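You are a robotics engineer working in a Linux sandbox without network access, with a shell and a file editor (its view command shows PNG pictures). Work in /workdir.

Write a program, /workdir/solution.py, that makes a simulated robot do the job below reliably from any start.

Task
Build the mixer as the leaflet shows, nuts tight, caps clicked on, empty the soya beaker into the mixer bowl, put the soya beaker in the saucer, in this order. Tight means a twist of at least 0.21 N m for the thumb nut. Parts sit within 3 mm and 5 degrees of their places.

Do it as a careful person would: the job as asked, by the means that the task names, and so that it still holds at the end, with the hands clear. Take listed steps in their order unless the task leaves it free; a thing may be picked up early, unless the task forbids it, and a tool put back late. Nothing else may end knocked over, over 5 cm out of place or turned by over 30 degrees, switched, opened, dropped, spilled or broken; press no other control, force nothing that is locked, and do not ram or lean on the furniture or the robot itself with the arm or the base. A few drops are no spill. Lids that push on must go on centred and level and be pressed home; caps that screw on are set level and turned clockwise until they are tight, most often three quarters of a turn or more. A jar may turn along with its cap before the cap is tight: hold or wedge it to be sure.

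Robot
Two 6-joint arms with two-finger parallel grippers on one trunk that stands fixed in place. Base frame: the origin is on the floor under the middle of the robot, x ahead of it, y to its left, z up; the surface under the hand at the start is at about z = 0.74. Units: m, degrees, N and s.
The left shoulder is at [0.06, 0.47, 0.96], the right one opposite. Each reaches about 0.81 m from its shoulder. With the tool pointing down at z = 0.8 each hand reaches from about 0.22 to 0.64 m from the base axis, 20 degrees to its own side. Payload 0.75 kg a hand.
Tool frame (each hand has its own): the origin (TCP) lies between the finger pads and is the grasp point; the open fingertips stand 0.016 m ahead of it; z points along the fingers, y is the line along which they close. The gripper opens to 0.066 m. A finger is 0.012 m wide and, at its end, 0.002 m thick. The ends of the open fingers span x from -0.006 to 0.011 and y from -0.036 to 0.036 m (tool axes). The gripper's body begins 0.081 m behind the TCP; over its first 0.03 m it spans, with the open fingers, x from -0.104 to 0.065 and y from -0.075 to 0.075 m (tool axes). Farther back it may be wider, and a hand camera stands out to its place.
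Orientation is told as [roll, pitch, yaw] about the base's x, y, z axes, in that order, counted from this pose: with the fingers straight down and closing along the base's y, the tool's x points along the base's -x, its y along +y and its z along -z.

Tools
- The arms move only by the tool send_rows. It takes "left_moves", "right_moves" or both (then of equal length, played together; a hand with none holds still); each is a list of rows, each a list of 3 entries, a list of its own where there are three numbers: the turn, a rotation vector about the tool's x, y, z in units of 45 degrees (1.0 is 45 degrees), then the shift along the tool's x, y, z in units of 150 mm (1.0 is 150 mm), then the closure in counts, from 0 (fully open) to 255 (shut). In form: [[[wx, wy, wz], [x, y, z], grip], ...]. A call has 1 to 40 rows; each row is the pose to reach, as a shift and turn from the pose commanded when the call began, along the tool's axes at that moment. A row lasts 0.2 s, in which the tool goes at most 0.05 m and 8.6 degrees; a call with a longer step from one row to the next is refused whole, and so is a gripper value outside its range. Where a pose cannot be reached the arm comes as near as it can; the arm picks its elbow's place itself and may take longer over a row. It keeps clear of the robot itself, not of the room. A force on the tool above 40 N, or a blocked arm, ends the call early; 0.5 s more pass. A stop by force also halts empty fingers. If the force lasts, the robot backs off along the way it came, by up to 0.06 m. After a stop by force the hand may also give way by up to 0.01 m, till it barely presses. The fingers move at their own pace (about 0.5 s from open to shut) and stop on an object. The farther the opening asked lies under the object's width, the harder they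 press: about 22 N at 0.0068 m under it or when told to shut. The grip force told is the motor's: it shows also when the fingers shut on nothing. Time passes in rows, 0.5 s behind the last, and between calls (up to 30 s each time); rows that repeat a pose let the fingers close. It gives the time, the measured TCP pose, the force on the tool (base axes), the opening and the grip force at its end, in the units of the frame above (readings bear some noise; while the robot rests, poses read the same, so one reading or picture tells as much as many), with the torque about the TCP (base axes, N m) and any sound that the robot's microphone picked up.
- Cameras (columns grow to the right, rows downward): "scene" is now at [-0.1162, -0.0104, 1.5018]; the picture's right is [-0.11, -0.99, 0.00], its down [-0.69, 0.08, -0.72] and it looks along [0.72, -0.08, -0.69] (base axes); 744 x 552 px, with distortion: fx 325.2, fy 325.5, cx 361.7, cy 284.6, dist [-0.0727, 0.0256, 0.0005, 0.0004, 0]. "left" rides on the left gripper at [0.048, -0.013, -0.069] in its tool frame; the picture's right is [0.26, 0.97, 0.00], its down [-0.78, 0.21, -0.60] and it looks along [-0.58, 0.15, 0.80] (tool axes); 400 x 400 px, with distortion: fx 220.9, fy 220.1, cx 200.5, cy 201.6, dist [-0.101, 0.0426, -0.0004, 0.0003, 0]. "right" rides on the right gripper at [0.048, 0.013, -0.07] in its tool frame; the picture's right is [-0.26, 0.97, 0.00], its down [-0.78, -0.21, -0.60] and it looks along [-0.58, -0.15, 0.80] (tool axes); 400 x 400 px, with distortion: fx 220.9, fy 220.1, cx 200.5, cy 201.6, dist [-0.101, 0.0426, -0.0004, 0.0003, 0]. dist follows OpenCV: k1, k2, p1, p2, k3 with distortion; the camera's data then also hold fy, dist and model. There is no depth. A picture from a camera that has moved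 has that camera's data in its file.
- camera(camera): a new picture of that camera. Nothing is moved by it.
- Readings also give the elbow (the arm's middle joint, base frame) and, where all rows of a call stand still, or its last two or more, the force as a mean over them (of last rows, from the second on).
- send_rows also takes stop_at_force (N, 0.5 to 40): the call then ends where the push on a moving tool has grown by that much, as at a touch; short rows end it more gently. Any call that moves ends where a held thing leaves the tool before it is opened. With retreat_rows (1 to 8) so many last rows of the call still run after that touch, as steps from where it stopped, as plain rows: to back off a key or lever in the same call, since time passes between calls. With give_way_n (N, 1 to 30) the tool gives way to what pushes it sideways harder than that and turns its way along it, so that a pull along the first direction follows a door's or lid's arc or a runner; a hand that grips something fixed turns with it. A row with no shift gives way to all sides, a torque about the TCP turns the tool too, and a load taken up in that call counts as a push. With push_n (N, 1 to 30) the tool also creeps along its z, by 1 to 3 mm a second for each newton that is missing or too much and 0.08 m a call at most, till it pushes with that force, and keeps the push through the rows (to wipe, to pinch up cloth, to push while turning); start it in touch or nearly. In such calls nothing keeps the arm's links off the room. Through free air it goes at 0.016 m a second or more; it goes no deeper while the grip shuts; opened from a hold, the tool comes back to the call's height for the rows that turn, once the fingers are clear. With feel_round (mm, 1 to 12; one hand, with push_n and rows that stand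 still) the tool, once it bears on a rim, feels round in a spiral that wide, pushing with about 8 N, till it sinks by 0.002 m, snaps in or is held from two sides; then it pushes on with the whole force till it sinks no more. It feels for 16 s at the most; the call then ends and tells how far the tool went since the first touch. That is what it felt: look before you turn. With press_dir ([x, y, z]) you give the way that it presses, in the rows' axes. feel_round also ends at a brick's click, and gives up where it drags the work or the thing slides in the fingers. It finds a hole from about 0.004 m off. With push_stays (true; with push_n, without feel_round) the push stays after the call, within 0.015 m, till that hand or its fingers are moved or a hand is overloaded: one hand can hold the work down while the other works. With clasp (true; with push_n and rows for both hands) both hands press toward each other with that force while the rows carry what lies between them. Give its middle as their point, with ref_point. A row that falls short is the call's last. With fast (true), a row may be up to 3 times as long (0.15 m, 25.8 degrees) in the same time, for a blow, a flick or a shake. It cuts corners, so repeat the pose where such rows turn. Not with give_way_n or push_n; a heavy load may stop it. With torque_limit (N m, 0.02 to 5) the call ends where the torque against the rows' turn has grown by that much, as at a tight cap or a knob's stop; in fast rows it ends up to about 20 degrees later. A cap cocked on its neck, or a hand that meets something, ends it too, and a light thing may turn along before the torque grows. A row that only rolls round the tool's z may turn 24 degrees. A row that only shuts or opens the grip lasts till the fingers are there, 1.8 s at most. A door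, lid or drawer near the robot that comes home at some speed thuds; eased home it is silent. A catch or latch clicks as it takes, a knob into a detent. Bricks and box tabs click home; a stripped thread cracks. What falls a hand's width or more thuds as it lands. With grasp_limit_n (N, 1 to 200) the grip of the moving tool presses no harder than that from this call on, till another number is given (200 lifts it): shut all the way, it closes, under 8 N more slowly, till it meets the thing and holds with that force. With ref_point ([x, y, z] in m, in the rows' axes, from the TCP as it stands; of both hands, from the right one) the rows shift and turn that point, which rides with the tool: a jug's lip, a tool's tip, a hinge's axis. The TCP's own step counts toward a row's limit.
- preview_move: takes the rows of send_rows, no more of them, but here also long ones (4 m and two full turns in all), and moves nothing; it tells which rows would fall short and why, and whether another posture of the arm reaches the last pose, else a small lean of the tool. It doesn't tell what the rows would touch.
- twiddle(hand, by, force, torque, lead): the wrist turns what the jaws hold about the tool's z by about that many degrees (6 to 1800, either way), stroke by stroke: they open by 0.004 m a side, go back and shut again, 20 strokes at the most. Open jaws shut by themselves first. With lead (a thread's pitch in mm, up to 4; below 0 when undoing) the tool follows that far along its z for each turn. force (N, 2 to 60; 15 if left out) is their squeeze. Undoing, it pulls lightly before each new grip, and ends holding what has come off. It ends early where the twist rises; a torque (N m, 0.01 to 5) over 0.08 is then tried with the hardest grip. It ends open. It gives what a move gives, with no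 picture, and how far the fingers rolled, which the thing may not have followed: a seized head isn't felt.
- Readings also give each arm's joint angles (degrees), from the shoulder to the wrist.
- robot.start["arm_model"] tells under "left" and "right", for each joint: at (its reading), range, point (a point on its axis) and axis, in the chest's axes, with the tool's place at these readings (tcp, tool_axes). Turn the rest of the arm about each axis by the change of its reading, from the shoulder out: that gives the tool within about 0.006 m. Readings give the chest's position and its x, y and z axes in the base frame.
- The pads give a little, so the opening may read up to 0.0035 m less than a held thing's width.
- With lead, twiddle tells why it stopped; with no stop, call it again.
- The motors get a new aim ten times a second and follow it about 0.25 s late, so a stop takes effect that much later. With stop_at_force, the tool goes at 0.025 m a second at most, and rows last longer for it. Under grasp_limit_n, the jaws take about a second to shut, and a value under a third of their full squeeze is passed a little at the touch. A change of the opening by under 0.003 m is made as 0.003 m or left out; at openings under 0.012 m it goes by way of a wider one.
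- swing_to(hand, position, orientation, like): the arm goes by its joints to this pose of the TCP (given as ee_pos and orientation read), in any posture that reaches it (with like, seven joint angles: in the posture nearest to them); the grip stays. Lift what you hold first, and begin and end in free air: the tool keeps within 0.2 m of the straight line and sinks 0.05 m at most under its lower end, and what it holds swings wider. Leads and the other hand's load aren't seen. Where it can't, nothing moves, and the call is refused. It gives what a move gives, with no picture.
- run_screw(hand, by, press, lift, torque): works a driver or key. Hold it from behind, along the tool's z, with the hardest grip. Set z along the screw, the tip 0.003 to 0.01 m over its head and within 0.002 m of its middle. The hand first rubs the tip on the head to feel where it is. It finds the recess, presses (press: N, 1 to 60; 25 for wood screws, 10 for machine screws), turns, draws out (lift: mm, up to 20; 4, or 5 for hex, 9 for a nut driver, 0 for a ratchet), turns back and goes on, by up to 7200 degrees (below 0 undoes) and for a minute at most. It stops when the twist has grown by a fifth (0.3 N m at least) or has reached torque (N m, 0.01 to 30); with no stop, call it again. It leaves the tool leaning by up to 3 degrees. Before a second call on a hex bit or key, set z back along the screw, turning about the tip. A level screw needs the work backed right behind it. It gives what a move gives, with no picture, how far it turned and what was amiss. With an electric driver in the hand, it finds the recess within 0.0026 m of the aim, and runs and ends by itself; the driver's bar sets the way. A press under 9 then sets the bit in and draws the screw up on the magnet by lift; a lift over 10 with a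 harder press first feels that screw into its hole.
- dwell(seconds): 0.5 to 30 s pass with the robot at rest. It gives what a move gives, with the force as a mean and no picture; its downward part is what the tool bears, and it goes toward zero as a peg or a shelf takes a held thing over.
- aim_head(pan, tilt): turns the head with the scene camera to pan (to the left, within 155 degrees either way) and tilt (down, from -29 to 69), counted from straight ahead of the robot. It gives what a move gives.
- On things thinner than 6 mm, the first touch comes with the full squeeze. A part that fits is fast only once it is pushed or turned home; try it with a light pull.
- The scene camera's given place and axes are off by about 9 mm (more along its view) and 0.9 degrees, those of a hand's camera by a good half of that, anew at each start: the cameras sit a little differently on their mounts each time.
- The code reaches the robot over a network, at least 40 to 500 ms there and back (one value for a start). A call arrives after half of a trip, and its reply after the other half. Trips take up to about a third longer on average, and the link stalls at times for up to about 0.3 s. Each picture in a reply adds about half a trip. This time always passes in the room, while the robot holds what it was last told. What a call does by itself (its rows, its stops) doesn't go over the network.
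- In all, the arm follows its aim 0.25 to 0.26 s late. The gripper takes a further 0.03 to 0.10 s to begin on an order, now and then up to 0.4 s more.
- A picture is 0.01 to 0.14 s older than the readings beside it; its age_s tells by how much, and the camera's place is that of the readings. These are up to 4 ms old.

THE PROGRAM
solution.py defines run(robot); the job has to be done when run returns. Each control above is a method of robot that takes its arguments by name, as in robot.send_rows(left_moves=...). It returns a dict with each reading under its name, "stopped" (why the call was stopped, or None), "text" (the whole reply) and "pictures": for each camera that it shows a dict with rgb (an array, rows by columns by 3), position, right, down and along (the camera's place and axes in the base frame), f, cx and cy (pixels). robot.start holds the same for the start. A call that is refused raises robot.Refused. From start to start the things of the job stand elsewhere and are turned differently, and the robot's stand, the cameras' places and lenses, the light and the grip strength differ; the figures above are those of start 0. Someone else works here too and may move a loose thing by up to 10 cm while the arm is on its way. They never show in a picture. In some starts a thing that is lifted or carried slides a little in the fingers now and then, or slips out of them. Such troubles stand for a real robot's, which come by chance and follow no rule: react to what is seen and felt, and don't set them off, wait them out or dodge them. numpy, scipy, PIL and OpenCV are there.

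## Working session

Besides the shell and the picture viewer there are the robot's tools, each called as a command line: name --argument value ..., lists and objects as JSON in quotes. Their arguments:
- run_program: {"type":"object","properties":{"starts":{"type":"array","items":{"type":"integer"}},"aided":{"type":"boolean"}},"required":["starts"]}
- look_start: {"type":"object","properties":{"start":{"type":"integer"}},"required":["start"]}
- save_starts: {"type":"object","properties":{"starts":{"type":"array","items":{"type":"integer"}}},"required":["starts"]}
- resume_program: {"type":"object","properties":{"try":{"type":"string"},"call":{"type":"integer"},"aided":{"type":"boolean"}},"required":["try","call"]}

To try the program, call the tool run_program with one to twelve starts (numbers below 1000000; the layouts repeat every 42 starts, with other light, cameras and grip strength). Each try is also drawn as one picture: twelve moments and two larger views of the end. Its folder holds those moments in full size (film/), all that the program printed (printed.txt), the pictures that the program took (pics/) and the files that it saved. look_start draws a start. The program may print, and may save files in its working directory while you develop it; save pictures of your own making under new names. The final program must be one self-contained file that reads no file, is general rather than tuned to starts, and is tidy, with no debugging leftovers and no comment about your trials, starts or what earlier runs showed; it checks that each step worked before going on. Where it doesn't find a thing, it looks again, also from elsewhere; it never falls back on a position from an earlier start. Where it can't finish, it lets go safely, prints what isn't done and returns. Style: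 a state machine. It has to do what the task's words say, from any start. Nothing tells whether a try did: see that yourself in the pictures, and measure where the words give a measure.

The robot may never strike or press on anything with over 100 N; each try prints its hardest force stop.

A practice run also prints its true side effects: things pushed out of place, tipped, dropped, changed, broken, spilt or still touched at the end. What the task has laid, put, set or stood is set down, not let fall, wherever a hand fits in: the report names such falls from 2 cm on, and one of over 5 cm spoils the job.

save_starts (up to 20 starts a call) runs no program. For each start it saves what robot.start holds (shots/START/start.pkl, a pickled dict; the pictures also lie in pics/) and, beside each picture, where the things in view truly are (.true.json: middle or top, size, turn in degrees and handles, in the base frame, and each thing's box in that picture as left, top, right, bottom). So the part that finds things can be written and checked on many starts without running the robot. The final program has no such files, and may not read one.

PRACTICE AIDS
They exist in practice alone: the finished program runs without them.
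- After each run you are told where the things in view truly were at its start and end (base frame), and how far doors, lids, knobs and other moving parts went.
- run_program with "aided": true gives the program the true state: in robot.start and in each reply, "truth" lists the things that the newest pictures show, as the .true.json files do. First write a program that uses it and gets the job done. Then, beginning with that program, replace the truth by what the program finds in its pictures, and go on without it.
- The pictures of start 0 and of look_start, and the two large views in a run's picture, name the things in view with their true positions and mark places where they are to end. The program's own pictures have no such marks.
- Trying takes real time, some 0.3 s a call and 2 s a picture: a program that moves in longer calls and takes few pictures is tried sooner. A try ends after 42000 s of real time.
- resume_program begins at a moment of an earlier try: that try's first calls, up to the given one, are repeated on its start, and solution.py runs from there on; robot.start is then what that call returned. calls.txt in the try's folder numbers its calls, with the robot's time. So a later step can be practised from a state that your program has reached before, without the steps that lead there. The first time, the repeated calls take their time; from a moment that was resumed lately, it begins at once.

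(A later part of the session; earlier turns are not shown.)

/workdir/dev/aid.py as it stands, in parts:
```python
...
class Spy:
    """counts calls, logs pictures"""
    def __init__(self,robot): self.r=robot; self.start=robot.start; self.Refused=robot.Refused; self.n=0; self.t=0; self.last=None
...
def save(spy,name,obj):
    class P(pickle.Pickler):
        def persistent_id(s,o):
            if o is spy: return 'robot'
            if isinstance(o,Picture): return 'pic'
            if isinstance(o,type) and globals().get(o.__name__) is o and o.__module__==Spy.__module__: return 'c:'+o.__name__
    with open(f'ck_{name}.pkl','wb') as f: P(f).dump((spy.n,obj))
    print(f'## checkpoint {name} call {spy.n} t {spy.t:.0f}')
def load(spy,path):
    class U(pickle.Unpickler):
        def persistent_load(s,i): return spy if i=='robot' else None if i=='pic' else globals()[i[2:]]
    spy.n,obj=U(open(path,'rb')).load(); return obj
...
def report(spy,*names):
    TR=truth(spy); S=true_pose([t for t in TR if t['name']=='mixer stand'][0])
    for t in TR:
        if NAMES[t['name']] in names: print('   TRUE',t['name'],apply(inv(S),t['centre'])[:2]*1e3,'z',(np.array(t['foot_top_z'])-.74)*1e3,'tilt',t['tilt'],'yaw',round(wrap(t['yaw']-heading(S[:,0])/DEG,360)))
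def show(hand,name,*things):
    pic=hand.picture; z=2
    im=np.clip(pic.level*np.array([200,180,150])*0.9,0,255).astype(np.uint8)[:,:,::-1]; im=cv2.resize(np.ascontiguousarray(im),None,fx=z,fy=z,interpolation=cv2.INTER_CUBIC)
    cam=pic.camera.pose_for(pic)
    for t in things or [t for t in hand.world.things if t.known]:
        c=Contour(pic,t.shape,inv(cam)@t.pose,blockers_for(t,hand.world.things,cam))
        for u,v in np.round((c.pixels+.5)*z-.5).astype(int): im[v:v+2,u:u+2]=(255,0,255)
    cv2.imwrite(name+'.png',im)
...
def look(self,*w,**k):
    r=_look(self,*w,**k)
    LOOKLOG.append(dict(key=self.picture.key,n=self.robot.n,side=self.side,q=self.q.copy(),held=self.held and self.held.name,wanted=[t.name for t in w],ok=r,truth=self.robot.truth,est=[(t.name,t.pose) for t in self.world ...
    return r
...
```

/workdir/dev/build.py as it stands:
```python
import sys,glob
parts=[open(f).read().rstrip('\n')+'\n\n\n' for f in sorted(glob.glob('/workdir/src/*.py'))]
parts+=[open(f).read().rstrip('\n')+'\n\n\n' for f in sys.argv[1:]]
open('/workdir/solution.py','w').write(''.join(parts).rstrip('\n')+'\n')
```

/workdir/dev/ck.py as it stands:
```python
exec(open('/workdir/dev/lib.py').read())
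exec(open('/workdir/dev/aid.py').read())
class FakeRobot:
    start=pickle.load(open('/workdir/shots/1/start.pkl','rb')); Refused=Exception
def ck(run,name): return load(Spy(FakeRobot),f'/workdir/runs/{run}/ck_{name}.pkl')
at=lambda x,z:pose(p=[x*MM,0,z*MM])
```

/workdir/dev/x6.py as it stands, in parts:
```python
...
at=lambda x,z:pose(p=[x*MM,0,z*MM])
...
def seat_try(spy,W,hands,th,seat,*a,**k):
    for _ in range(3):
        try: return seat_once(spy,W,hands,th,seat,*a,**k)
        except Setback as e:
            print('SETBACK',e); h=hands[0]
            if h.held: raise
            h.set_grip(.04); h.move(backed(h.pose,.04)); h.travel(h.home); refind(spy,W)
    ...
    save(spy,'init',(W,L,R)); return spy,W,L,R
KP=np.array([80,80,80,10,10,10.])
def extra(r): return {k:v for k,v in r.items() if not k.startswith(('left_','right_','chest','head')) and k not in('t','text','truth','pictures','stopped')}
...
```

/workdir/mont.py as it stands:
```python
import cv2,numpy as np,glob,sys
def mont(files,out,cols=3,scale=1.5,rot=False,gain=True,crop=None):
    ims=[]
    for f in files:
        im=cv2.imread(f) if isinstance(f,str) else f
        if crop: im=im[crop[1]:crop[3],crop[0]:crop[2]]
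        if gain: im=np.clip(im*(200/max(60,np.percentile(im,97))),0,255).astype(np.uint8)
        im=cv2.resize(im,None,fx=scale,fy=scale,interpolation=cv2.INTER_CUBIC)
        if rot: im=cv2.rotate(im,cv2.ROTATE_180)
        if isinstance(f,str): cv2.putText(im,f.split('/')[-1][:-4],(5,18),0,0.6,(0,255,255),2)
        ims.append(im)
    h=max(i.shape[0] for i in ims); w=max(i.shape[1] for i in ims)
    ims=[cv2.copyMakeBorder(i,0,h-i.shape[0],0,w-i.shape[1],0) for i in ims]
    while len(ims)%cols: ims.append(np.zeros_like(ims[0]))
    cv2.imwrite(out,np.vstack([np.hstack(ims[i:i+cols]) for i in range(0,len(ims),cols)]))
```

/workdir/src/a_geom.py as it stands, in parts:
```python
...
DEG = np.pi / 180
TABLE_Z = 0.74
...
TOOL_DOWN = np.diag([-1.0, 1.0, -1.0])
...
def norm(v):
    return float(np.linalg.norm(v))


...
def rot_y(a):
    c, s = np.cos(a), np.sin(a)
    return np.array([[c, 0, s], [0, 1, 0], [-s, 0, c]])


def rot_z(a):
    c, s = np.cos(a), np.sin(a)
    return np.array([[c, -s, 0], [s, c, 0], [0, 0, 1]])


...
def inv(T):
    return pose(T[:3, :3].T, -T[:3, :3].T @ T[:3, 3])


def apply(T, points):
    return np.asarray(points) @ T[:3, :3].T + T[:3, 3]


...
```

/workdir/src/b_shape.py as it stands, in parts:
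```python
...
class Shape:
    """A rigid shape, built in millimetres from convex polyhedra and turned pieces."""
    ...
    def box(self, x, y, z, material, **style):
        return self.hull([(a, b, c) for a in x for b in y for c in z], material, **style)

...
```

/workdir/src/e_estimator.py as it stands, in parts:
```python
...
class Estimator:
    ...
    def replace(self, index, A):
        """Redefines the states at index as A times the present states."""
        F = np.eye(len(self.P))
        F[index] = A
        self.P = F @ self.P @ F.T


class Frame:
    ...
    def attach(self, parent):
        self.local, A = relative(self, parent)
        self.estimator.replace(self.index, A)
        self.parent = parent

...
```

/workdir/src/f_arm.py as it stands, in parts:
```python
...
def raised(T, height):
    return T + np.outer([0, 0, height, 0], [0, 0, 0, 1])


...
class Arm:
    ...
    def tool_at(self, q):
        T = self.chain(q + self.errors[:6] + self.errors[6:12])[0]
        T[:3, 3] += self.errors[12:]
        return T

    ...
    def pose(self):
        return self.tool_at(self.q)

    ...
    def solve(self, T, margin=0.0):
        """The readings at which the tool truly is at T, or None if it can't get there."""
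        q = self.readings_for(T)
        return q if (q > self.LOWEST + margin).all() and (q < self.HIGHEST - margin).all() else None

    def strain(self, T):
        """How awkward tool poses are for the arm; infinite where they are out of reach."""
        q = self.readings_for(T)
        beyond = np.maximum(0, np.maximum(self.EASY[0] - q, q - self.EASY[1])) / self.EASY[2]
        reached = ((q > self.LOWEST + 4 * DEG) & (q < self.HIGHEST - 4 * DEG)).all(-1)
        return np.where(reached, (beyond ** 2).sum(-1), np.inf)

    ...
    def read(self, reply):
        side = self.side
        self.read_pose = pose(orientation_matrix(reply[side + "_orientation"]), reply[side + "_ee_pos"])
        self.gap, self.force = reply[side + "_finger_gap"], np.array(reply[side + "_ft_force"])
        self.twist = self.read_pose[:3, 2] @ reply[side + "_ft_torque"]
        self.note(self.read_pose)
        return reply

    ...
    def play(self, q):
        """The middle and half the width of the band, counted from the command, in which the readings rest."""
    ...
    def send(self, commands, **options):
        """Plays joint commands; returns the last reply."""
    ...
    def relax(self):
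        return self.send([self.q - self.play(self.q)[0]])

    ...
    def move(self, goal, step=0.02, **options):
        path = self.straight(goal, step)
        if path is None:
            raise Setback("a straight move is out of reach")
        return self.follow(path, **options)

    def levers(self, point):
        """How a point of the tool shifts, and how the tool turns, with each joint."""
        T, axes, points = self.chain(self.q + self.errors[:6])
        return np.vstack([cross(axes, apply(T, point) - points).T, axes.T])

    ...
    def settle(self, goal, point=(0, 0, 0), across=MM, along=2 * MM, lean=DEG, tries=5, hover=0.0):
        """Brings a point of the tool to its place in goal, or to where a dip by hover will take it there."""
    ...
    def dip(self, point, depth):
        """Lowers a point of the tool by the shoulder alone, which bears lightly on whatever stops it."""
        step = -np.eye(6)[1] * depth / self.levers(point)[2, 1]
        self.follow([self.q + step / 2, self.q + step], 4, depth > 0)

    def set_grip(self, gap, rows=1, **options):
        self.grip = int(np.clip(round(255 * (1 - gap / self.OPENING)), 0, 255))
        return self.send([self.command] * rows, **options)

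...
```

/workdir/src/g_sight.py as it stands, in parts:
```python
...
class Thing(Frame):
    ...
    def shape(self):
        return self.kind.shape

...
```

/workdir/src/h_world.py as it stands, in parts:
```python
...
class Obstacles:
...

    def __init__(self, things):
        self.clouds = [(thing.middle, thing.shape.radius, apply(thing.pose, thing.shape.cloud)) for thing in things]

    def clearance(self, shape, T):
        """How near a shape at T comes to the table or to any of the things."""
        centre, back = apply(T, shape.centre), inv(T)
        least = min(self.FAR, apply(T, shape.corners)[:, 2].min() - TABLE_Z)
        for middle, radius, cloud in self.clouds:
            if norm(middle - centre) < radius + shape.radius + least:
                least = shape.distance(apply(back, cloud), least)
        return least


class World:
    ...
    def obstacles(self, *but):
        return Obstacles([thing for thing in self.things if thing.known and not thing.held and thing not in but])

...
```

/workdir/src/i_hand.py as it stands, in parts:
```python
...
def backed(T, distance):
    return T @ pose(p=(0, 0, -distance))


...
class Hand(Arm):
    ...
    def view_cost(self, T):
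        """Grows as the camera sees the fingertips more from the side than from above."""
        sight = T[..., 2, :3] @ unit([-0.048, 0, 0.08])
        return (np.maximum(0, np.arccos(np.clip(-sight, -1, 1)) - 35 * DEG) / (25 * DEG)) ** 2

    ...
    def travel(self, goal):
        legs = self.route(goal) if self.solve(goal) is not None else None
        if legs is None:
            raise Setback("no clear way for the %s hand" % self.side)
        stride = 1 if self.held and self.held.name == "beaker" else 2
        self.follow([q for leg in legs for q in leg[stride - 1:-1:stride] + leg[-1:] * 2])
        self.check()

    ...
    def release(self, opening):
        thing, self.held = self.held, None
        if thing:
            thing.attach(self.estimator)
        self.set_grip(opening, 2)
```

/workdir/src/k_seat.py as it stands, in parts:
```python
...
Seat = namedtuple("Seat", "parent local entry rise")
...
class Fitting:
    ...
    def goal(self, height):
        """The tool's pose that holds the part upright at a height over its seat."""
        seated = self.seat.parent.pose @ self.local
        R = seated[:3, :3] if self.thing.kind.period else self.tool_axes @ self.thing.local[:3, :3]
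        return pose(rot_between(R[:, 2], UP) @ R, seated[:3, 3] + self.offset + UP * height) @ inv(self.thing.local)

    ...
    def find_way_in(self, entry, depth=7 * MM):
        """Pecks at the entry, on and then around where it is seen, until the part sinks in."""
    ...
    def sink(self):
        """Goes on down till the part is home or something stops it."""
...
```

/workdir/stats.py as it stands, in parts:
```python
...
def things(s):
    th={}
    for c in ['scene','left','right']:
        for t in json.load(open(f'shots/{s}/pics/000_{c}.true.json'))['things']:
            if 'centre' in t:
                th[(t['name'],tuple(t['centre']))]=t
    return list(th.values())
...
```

run_program --starts '[12,33]' --aided true

```text
start 12: the program ran to its end; ended at 109 s after 55 calls; force stops 0; side effects: none; picture: runs/041_start12/film.png
truly, at the start (base frame, m): mixer stand middle [0.49, -0.103, 0.808], turned 91.0 degrees; mixer bowl middle [0.53, 0.263, 0.776], turned -23.0 degrees; mixer paddle middle [0.556, -0.338, 0.807], turned -78.0 degrees; mixer bridge middle [0.314, -0.139, 0.745], turned -93.0 degrees; long sleeve middle [0.412, -0.352, 0.795], turned -111.0 degrees; long sleeve middle [0.391, -0.408, 0.795], turned -111.0 degrees; shaft bush middle [0.515, -0.462, 0.75], turned -49.0 degrees; mixer crank middle [0.652, -0.519, 0.757], turned 169.0 degrees; thumb nut middle [0.319, 0.047, 0.747], turned 101.0 degrees; thumb nut middle [0.377, -0.329, 0.755], turned 53.0 degrees; shaft cap middle [0.263, -0.494, 0.749], turned -72.0 degrees; crank cap middle [0.548, -0.559, 0.751], turned 169.0 degrees; soya beaker middle [0.344, 0.147, 0.783], turned 127.0 degrees; saucer top [0.324, 0.282, 0.744], turned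 -55.0 degrees; peg board middle [0.359, -0.412, 0.753], turned -111.0 degrees; saucer middle [0.324, 0.282, 0.746], turned -55.0 degrees
truly, at the end (base frame, m): mixer stand middle [0.49, -0.103, 0.808], turned 91.0 degrees; mixer bowl middle [0.53, 0.263, 0.776], turned -23.0 degrees; mixer paddle middle [0.556, -0.338, 0.807], turned -78.0 degrees; mixer bridge middle [0.314, -0.139, 0.745], turned -93.0 degrees; long sleeve middle [0.412, -0.352, 0.795], turned -111.0 degrees; long sleeve middle [0.391, -0.408, 0.795], turned -111.0 degrees; shaft bush middle [0.515, -0.462, 0.75], turned -49.0 degrees; mixer crank middle [0.652, -0.519, 0.757], turned 169.0 degrees; thumb nut middle [0.319, 0.047, 0.747], turned 101.0 degrees; thumb nut middle [0.377, -0.329, 0.755], turned 53.0 degrees; shaft cap middle [0.263, -0.494, 0.749], turned -72.0 degrees; crank cap middle [0.548, -0.559, 0.751], turned 169.0 degrees; soya beaker middle [0.344, 0.147, 0.783], turned 127.0 degrees; saucer top [0.324, 0.282, 0.744], turned -55.0 degrees; peg board middle [0.359, -0.412, 0.753], turned -111.0 degrees; leaflet middle [0.78, -0.12, 0.873], turned -82.0 degrees
[ 0.59 -0.45] 0.055953933407033155

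start 33: the program ran to its end; ended at 90 s after 55 calls; force stops 0; side effects: none; picture: runs/041_start33/film.png
truly, at the start (base frame, m): mixer stand middle [0.501, 0.001, 0.808], turned 91.0 degrees; mixer bowl middle [0.488, 0.318, 0.776], turned 138.0 degrees; mixer paddle middle [0.531, -0.248, 0.807], turned 118.0 degrees; mixer bridge middle [0.252, -0.027, 0.745], turned -98.0 degrees; long sleeve middle [0.318, -0.3, 0.795], turned -93.0 degrees; long sleeve middle [0.315, -0.36, 0.795], turned -93.0 degrees; shaft bush middle [0.498, -0.539, 0.75], turned -69.0 degrees; mixer crank middle [0.471, -0.393, 0.757], turned -108.0 degrees; thumb nut middle [0.349, -0.128, 0.747], turned -27.0 degrees; thumb nut middle [0.401, -0.421, 0.747], turned 86.0 degrees; shaft cap middle [0.373, -0.255, 0.748], turned -180.0 degrees; crank cap middle [0.409, -0.525, 0.751], turned -36.0 degrees; soya beaker middle [0.352, -0.032, 0.783], turned -7.0 degrees; saucer top [0.27, 0.314, 0.744], turned -75.0 degrees; saucer middle [0.27, 0.314, 0.746], turned -75.0 degrees; peg board middle [0.286, -0.373, 0.753], turned -93.0 degrees
truly, at the end (base frame, m): mixer stand middle [0.501, 0.001, 0.808], turned 91.0 degrees; mixer bowl middle [0.488, 0.318, 0.776], turned 138.0 degrees; mixer paddle middle [0.531, -0.248, 0.807], turned 118.0 degrees; mixer bridge middle [0.252, -0.027, 0.745], turned -98.0 degrees; long sleeve middle [0.318, -0.3, 0.795], turned -93.0 degrees; long sleeve middle [0.315, -0.36, 0.795], turned -93.0 degrees; shaft bush middle [0.498, -0.539, 0.75], turned -69.0 degrees; mixer crank middle [0.471, -0.393, 0.757], turned -108.0 degrees; thumb nut middle [0.349, -0.128, 0.747], turned -27.0 degrees; thumb nut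 middle [0.401, -0.421, 0.747], turned 86.0 degrees; shaft cap middle [0.373, -0.255, 0.748], turned -180.0 degrees; crank cap middle [0.409, -0.525, 0.751], turned -36.0 degrees; soya beaker middle [0.352, -0.032, 0.783], turned -7.0 degrees; saucer top [0.27, 0.314, 0.744], turned -75.0 degrees; peg board middle [0.286, -0.373, 0.753], turned -93.0 degrees; saucer middle [0.27, 0.314, 0.746], turned -75.0 degrees
[ 0.59 -0.45] 0.10800390619039736
```

```bash
cd /workdir && cat > t29.py <<'E'
exec(open('/workdir/dev/lib.py').read())
for f in sorted(glob.glob('runs/04[12]_*/k.pkl')):
    O=pickle.load(open(f,'rb')); e=np.array([o['c']-o['q'] for o in O]); tau=np.array([o['tau'] for o in O]); print(f,len(O),O[0]['q']/DEG)
    for j in range(6):
        A=np.c_[e[:,j],np.ones(len(e))]; s=np.linalg.lstsq(A,-tau[:,j],rcond=None)[0]; print(j+1,'kp %.1f off %.2f Nm (%.2f deg; sag %.2f) resid %.3f  sd e %.2f deg'%(s[0],s[1],-s[1]/s[0]/DEG,-O[0]['sag'][j]/DEG,np.std(A@s+tau[:,j]),e[:,j].std()/DEG))
E
python t29.py
```

```text
runs/041_start12/k.pkl 46 [ 1.817 50.341 69.749  0.528 61.494  2.064]
1 kp 154.2 off 0.02 Nm (-0.01 deg; sag 0.00) resid 0.427  sd e 0.28 deg
2 kp 200.5 off 4.80 Nm (-1.37 deg; sag -1.47) resid 2.194  sd e 0.69 deg
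3 kp 273.1 off 2.46 Nm (-0.52 deg; sag -0.54) resid 2.652  sd e 0.39 deg
4 kp 43.5 off -0.07 Nm (0.10 deg; sag -0.12) resid 0.175  sd e 0.36 deg
5 kp 89.0 off 0.01 Nm (-0.01 deg; sag 0.15) resid 1.301  sd e 0.59 deg
6 kp 7.0 off 0.00 Nm (-0.02 deg; sag 0.20) resid 0.048  sd e 0.28 deg
runs/041_start33/k.pkl 46 [ 1.733 50.49  69.491  0.869 61.592  1.918]
1 kp 144.6 off 0.01 Nm (-0.00 deg; sag 0.07) resid 0.375  sd e 0.29 deg
2 kp 182.8 off 5.46 Nm (-1.71 deg; sag -1.70) resid 2.030  sd e 0.68 deg
3 kp 201.7 off 2.45 Nm (-0.70 deg; sag -0.09) resid 2.194  sd e 0.41 deg
4 kp 49.1 off -0.02 Nm (0.03 deg; sag 0.00) resid 0.150  sd e 0.32 deg
5 kp 59.6 off -0.03 Nm (0.03 deg; sag -0.21) resid 1.127  sd e 0.60 deg
6 kp 6.9 off 0.01 Nm (-0.11 deg; sag 0.14) resid 0.046  sd e 0.29 deg
```

```bash
cd /workdir && cat > t29.py <<'E'
exec(open('/workdir/dev/lib.py').read())
np.set_printoptions(precision=1)
for f in sorted(glob.glob('runs/04[12]_*/k.pkl')):
    O=pickle.load(open(f,'rb')); e=np.array([o['c']-o['q'] for o in O]); tau=np.array([o['tau'] for o in O]); w=np.array([o['w'] for o in O])
    A=np.c_[e,np.ones(len(e))]; s=np.linalg.lstsq(A,-tau,rcond=None)[0]; print(s.T); print(np.round(np.std(A@s+tau,0),2).tolist())
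    s=np.linalg.lstsq(A/DEG,w,rcond=None)[0]; print('w per deg'); np.set_printoptions(precision=2); print(s.T[:,:6],np.std(A/DEG@s-w,0)); np.set_printoptions(precision=1)
for o in O[:8]: print((o['c']-o['q'])/DEG,o['w'])
E
python t29.py
```

```text
[[ 120.6   -9.3    4.6   47.6   -1.7  -19.8    0. ]
 [-193.3  133.6  223.   108.4   -2.6   38.5    4.6]
 [-242.4   30.6  264.7  148.7  120.3   25.6    2.2]
 [  31.6   -1.2   -0.6   30.5   -0.1    2.6   -0. ]
 [-107.8  -29.7  121.5   69.3  106.5    6.8   -0.1]
 [  -6.5    0.7   -1.8    6.9    0.8    7.2   -0. ]]
[0.29, 1.67, 2.16, 0.12, 1.04, 0.03]
w per deg
[[-10.85  -2.37  11.08   7.19   8.     0.38]
 [ -4.21   0.19   0.32  -1.57   0.32   0.43]
 [ -2.73   5.42   3.21   1.23  -3.67   1.03]
 [  0.1   -0.03   0.03  -0.19   0.02  -0.07]
 [ -0.3    0.01   0.05   0.2   -0.23  -0.05]
 [ -0.12   0.01  -0.03   0.13   0.01   0.13]] [6.03 0.52 1.81 0.04 0.2  0.03]
[[ 109.2   -2.6    8.3   55.4    1.2  -12.    -0.1]
 [ -82.6  149.9  105.2   97.4  -68.3   -5.6    4.9]
 [-101.9   19.   169.7  121.3   40.6  -29.1    2.5]
 [  27.    -0.9    3.2   34.     1.3    3.5   -0. ]
 [ -46.9  -44.8   96.3   53.8   71.1  -19.6    0.1]
 [  -7.     0.4   -1.2    8.     0.4    7.4    0. ]]
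[0.26, 1.67, 2.06, 0.1, 0.92, 0.03]
w per deg
[[-4.35 -3.82  8.26  5.57  4.52 -1.95]
 [-3.57 -0.07  0.07 -1.93  0.11  0.09]
 [-1.15  6.45  0.18  1.39 -4.63  0.48]
 [ 0.08  0.01 -0.01 -0.19  0.01 -0.02]
 [-0.08 -0.03 -0.06  0.15 -0.29 -0.05]
 [-0.13  0.01 -0.02  0.15  0.01  0.13]] [5.52 0.54 1.59 0.04 0.19 0.03]
[-0.   0.8  0.1  0.2  0.4 -0. ] [11.7 -0.3 16.2 -0.1  0.2  0.1]
[-0.2  1.4  0.1 -0.3  1.1 -0. ] [-1.   1.8 12.6  0.1 -0.4 -0.1]
[-0.3  0.4 -0.1  0.2 -0.2 -0.1] [ 4.1  1.3 13.9 -0.1  0.2  0.1]
[ 0.2  0.1 -0.5 -0.2  0.6  0.6] [-1.7 -0.3  9.1  0.  -0.2  0. ]
[-0.1  1.7  0.5  0.  -0.2  0.2] [ 4.5  0.5 22.3  0.   0.2  0. ]
[ 0.3  0.7 -0.3  0.5  0.6  0.1] [-3.4 -1.8  9.6 -0.1 -0.3  0.1]
[-0.1 -0.4 -0.2 -0.4  0.3 -0.1] [ 1.3  1.3  3.2  0.1 -0.1  0. ]
[ 0.4  0.8 -0.   0.6  0.  -0.2] [-1.9 -2.3 13.2 -0.1 -0.   0. ]
```

```bash
cd /workdir && python - <<'E'
s=open('src/h_world.py').read()
s=s.replace('''    def __init__(self, things):
        self.clouds''','''    def __init__(self, things, wall):
        self.wall = wall
        self.clouds''')
s=s.replace('''        """How near a shape at T comes to the table or to any of the things."""
        centre, back = apply(T, shape.centre), inv(T)
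        least = min(self.FAR, apply(T, shape.corners)[:, 2].min() - TABLE_Z)
''','''        """How near a shape at T comes to the table, the wall at its right or any of the things."""
        centre, back, low = apply(T, shape.centre), inv(T), apply(T, shape.corners).min(0)
        least = min(self.FAR, low[2] - TABLE_Z, low[1] - self.wall)
''')
s=s.replace('''not thing.held and thing not in but])''','''not thing.held and thing not in but],
                         self.right_edge - 0.035)''')
open('src/h_world.py','w').write(s)
s=open('dev/x6.py').read()
s=s[:s.index('KP=np.array')]+'''KP=np.array([130,180,180,35,35,7.4])
def extra(r): return {k:v for k,v in r.items() if not k.startswith(('left','right','chest','head')) and k not in('t','text','truth','pictures','stopped')}
def press(h,th,height):
    best=None
    for yaw in range(0,360,20):
        for lean in(0,-8,8,-15,15):
            T=th.pose@pose(p=[0,0,height]); T=pose(rot_z(yaw*DEG)@rot_y(lean*DEG)@TOOL_DOWN,T[:3,3])@pose(p=[-.004,0,-.016])
            c=h.strain(T)+h.strain(raised(T,.02))+h.view_cost(T)+(lean/10)**2
            if best is None or c<best[0]: best=c,T
    G=inv(pose(p=th.pose[:3,3]))@best[1]; tip=np.array([.004,0,.016]); goal=lambda z:raised(pose(p=th.pose[:3,3])@G,z)
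    print(' press plan',best[0],h.solve(best[1])/DEG)
    h.set_grip(.005); h.travel(goal(.02)); h.look(th); h.move(goal(.006)); h.look(th); h.settle(goal(0),tip,hover=.004); h.dip(tip,.008); h.relax()
    q0=h.q.copy(); p0=apply(h.pose,tip); print(' touch',(p0-goal(0)[:3,3]-goal(0)[:3,:3]@tip)*1e3)
    for f in range(4,33,4):
        c=h.q-h.play(h.q)[0]-h.levers(tip)[2]*f/KP+np.array([0,.5,.3,0,0,0])*DEG; c0=h.command
        r=h.send([(c0+c)/2,c,c,c])
        print(f'   press {f} moved {(apply(h.pose,tip)-p0)*1e3} F {h.force}',extra(r))
        if 'click' in r['text'] or h.stopped or norm((apply(h.pose,tip)-p0)[:2])>.006: break
    c=h.q-h.play(h.q)[0]; c0=h.command; h.send([c0+(c-c0)*k/4 for k in(1,2,3,4,4)]); print(f'   eased {(apply(h.pose,tip)-p0)*1e3}')
    h.move(raised(h.pose,.025))
'''
open('dev/x6.py','w').write(s)
E
cat > dev/y.py <<'E'
@guarded
def run(robot):
    spy=Spy(robot); W,L,R,F=load(spy,'/workdir/runs/039_start1/ck_snug.pkl'); S=W['stand']; W.right_edge=-.675
    R.set_grip(.04); R.move(backed(R.pose,.04)); P=W['paddle']
    seat_try(spy,W,[R],W['crank'],Seat(P,at(0,106),.027,.027),'crank'); save(spy,'crank',(W,L,R))
    for nm,seat,ht in(('shaft cap',Seat(P,at(0,122),.011,.011),.016),('crank cap',Seat(W['crank'],at(70,12),.022,.022),.038)):
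        F=seat_try(spy,W,[R],W[nm],seat,nm[0]+'cap',stop=True)
        print(F.find_way_in(seat.entry)); F.sink(); print(F.height); report(spy,nm)
        R.release(.035); F.thing.attach(seat.parent); R.move(backed(R.pose,.035)); R.look(F.thing,seat.parent); show(R,nm[0]+'cap_3'); report(spy,nm); save(spy,nm[0]+'capon',(W,L,R))
        press(R,F.thing,ht); report(spy,nm,'crank','paddle')
    save(spy,'built',(W,L,R))
E
python dev/build.py dev/aid.py dev/x6.py dev/y.py
```

```text
(no output)
```

resume_program --try "039_start1" --call 405 --aided true

```text
start 1: the program ran to its end; ended at 709 s after 2 calls; force stops 0; side effects: none; picture: runs/042_start1/film.png
truly, at the start (base frame, m): mixer stand middle [0.44, -0.045, 0.808], turned -90.0 degrees; mixer bowl middle [0.573, 0.257, 0.776], turned 89.0 degrees; mixer paddle middle [0.53, -0.303, 0.807], turned 82.0 degrees; mixer bridge middle [0.264, -0.048, 0.745], turned -90.0 degrees; long sleeve middle [0.319, -0.241, 0.795], turned -94.0 degrees; long sleeve middle [0.314, -0.301, 0.795], turned -94.0 degrees; shaft bush middle [0.443, -0.451, 0.75], turned 144.0 degrees; mixer crank middle [0.286, -0.558, 0.757], turned 137.0 degrees; thumb nut middle [0.316, -0.392, 0.755], turned -27.0 degrees; thumb nut middle [0.531, -0.506, 0.747], turned 65.0 degrees; shaft cap middle [0.329, -0.099, 0.748], turned 1.0 degrees; crank cap middle [0.416, -0.391, 0.751], turned 17.0 degrees; soya beaker middle [0.316, 0.16, 0.783], turned 166.0 degrees; saucer top [0.297, 0.333, 0.744], turned 33.0 degrees; saucer middle [0.297, 0.333, 0.746], turned 33.0 degrees; peg board middle [0.285, -0.314, 0.753], turned -94.0 degrees
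truly, at the end (base frame, m): mixer stand middle [0.44, -0.045, 0.808], turned -90.0 degrees; mixer bowl middle [0.439, -0.043, 0.79], turned 45.0 degrees; mixer paddle middle [0.439, -0.043, 0.825], turned 133.0 degrees; mixer bridge middle [0.44, -0.044, 0.854], turned 90.0 degrees; long sleeve middle [0.44, -0.17, 0.801], turned -94.0 degrees; long sleeve middle [0.44, 0.08, 0.801], turned 14.0 degrees; shaft bush middle [0.44, -0.044, 0.859], turned -150.0 degrees; mixer crank middle [0.286, -0.558, 0.757], turned 137.0 degrees; thumb nut middle [0.44, -0.17, 0.866], turned -8.0 degrees; thumb nut middle [0.531, -0.506, 0.747], turned 65.0 degrees; shaft cap middle [0.329, -0.099, 0.748], turned 1.0 degrees; crank cap middle [0.416, -0.391, 0.751], turned 17.0 degrees; soya beaker middle [0.316, 0.16, 0.783], turned 166.0 degrees; saucer top [0.297, 0.333, 0.744], turned 33.0 degrees; peg board middle [0.283, -0.316, 0.753], turned -93.0 degrees; leaflet middle [0.762, -0.081, 0.873], turned -88.0 degrees
  File "solution.py", line 1747, in seat_try
    try: return seat_once(spy,W,hands,th,seat,*a,**k)
                ~~~~~~~~~^^^^^^^^^^^^^^^^^^^^^^^^^^^^
  File "solution.py", line 1733, in seat_once
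    h=plan.hand; print(tag,'plan',h.side,round(plan.cost,2),'q1',np.round(h.solve(plan.target@plan.grasp)/DEG),'lean',round(angle_between(plan.grasp[:3,2],-UP)/DEG))
      ^^^^^^^^^
AttributeError: 'NoneType' object has no attribute 'hand'
```

```bash
cd /workdir
cat > t29.py <<'E'
exec(open('/workdir/dev/ck.py').read())
np.set_printoptions(precision=0)
S=pickle.load(open('runs/040_start1/servo.pkl','rb'))
W,L,R=ck('040_start1','crank')
real=Shape().box((-104,65),(-75,75),(-111,-81),None)
C=np.vstack(real.corners)
for i in (1,4,7):
    e=S[i]; print([ (round(apply(R.tool_at(q),C)[:,1].min()*1e3)) for q in list(e['path'][-9:])+[e['q1']]], C[apply(R.tool_at(e['q1']),C)[:,1].argmin()]*1e3, e['q1']/DEG)
E
python t29.py
```

```text
[-664, -684, -702, -718, -731, -737, -737, -737, -737, -702] [-104.  -75. -111.] [-22.  25. 112.   7.  72.   4.]
[-634, -658, -681, -702, -721, -737, -737, -737, -737, -702] [-104.  -75. -111.] [-22.  19. 114.   5.  74.   7.]
[-642, -666, -690, -711, -729, -737, -737, -737, -737, -702] [-104.  -75. -111.] [-22.  23. 115.   6.  71.   5.]
```

```bash
cd /workdir && ls && wc -l src/* dev/*.py
```

```text
dev
m.py
mont.py
pics
plot.py
reach.py
runs
shots
solution.py
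src
start0
stats.py
t1.py
t10.py
t11.py
t12.py
t13.py
t14.py
t15.py
t16.py
t17.py
t18.py
t19.py
t2.py
t20.py
t21.py
t22.py
t23.py
t24.py
t25.py
t26.py
t27.py
t28.py
t29.py
t3.py
t30.py
t31.py
t32.py
t4.py
t5.py
t6.py
t7.py
t8.py
t9.py
tab.py
v
   111 src/a_geom.py
   175 src/b_shape.py
   231 src/c_picture.py
   166 src/d_parts.py
    86 src/e_estimator.py
   277 src/f_arm.py
   153 src/g_sight.py
    48 src/h_world.py
   172 src/i_hand.py
    72 src/j_carry.py
   112 src/k_seat.py
    96 dev/aid.py
    26 dev/base0.py
     4 dev/build.py
    60 dev/bundle.py
    29 dev/carm.py
     6 dev/ck.py
    11 dev/e1.py
    32 dev/e2.py
    31 dev/e3.py
    13 dev/e4.py
    16 dev/e5.py
    13 dev/e6.py
    64 dev/e7.py
    27 dev/fits.py
    18 dev/jarm.py
    45 dev/kin.py
    14 dev/lay.py
    37 dev/lib.py
    93 dev/models.py
    16 dev/x1.py
    50 dev/x2.py
    49 dev/x3.py
    27 dev/x4.py
    17 dev/x5.py
    61 dev/x6.py
    11 dev/y.py
  2469 total
```

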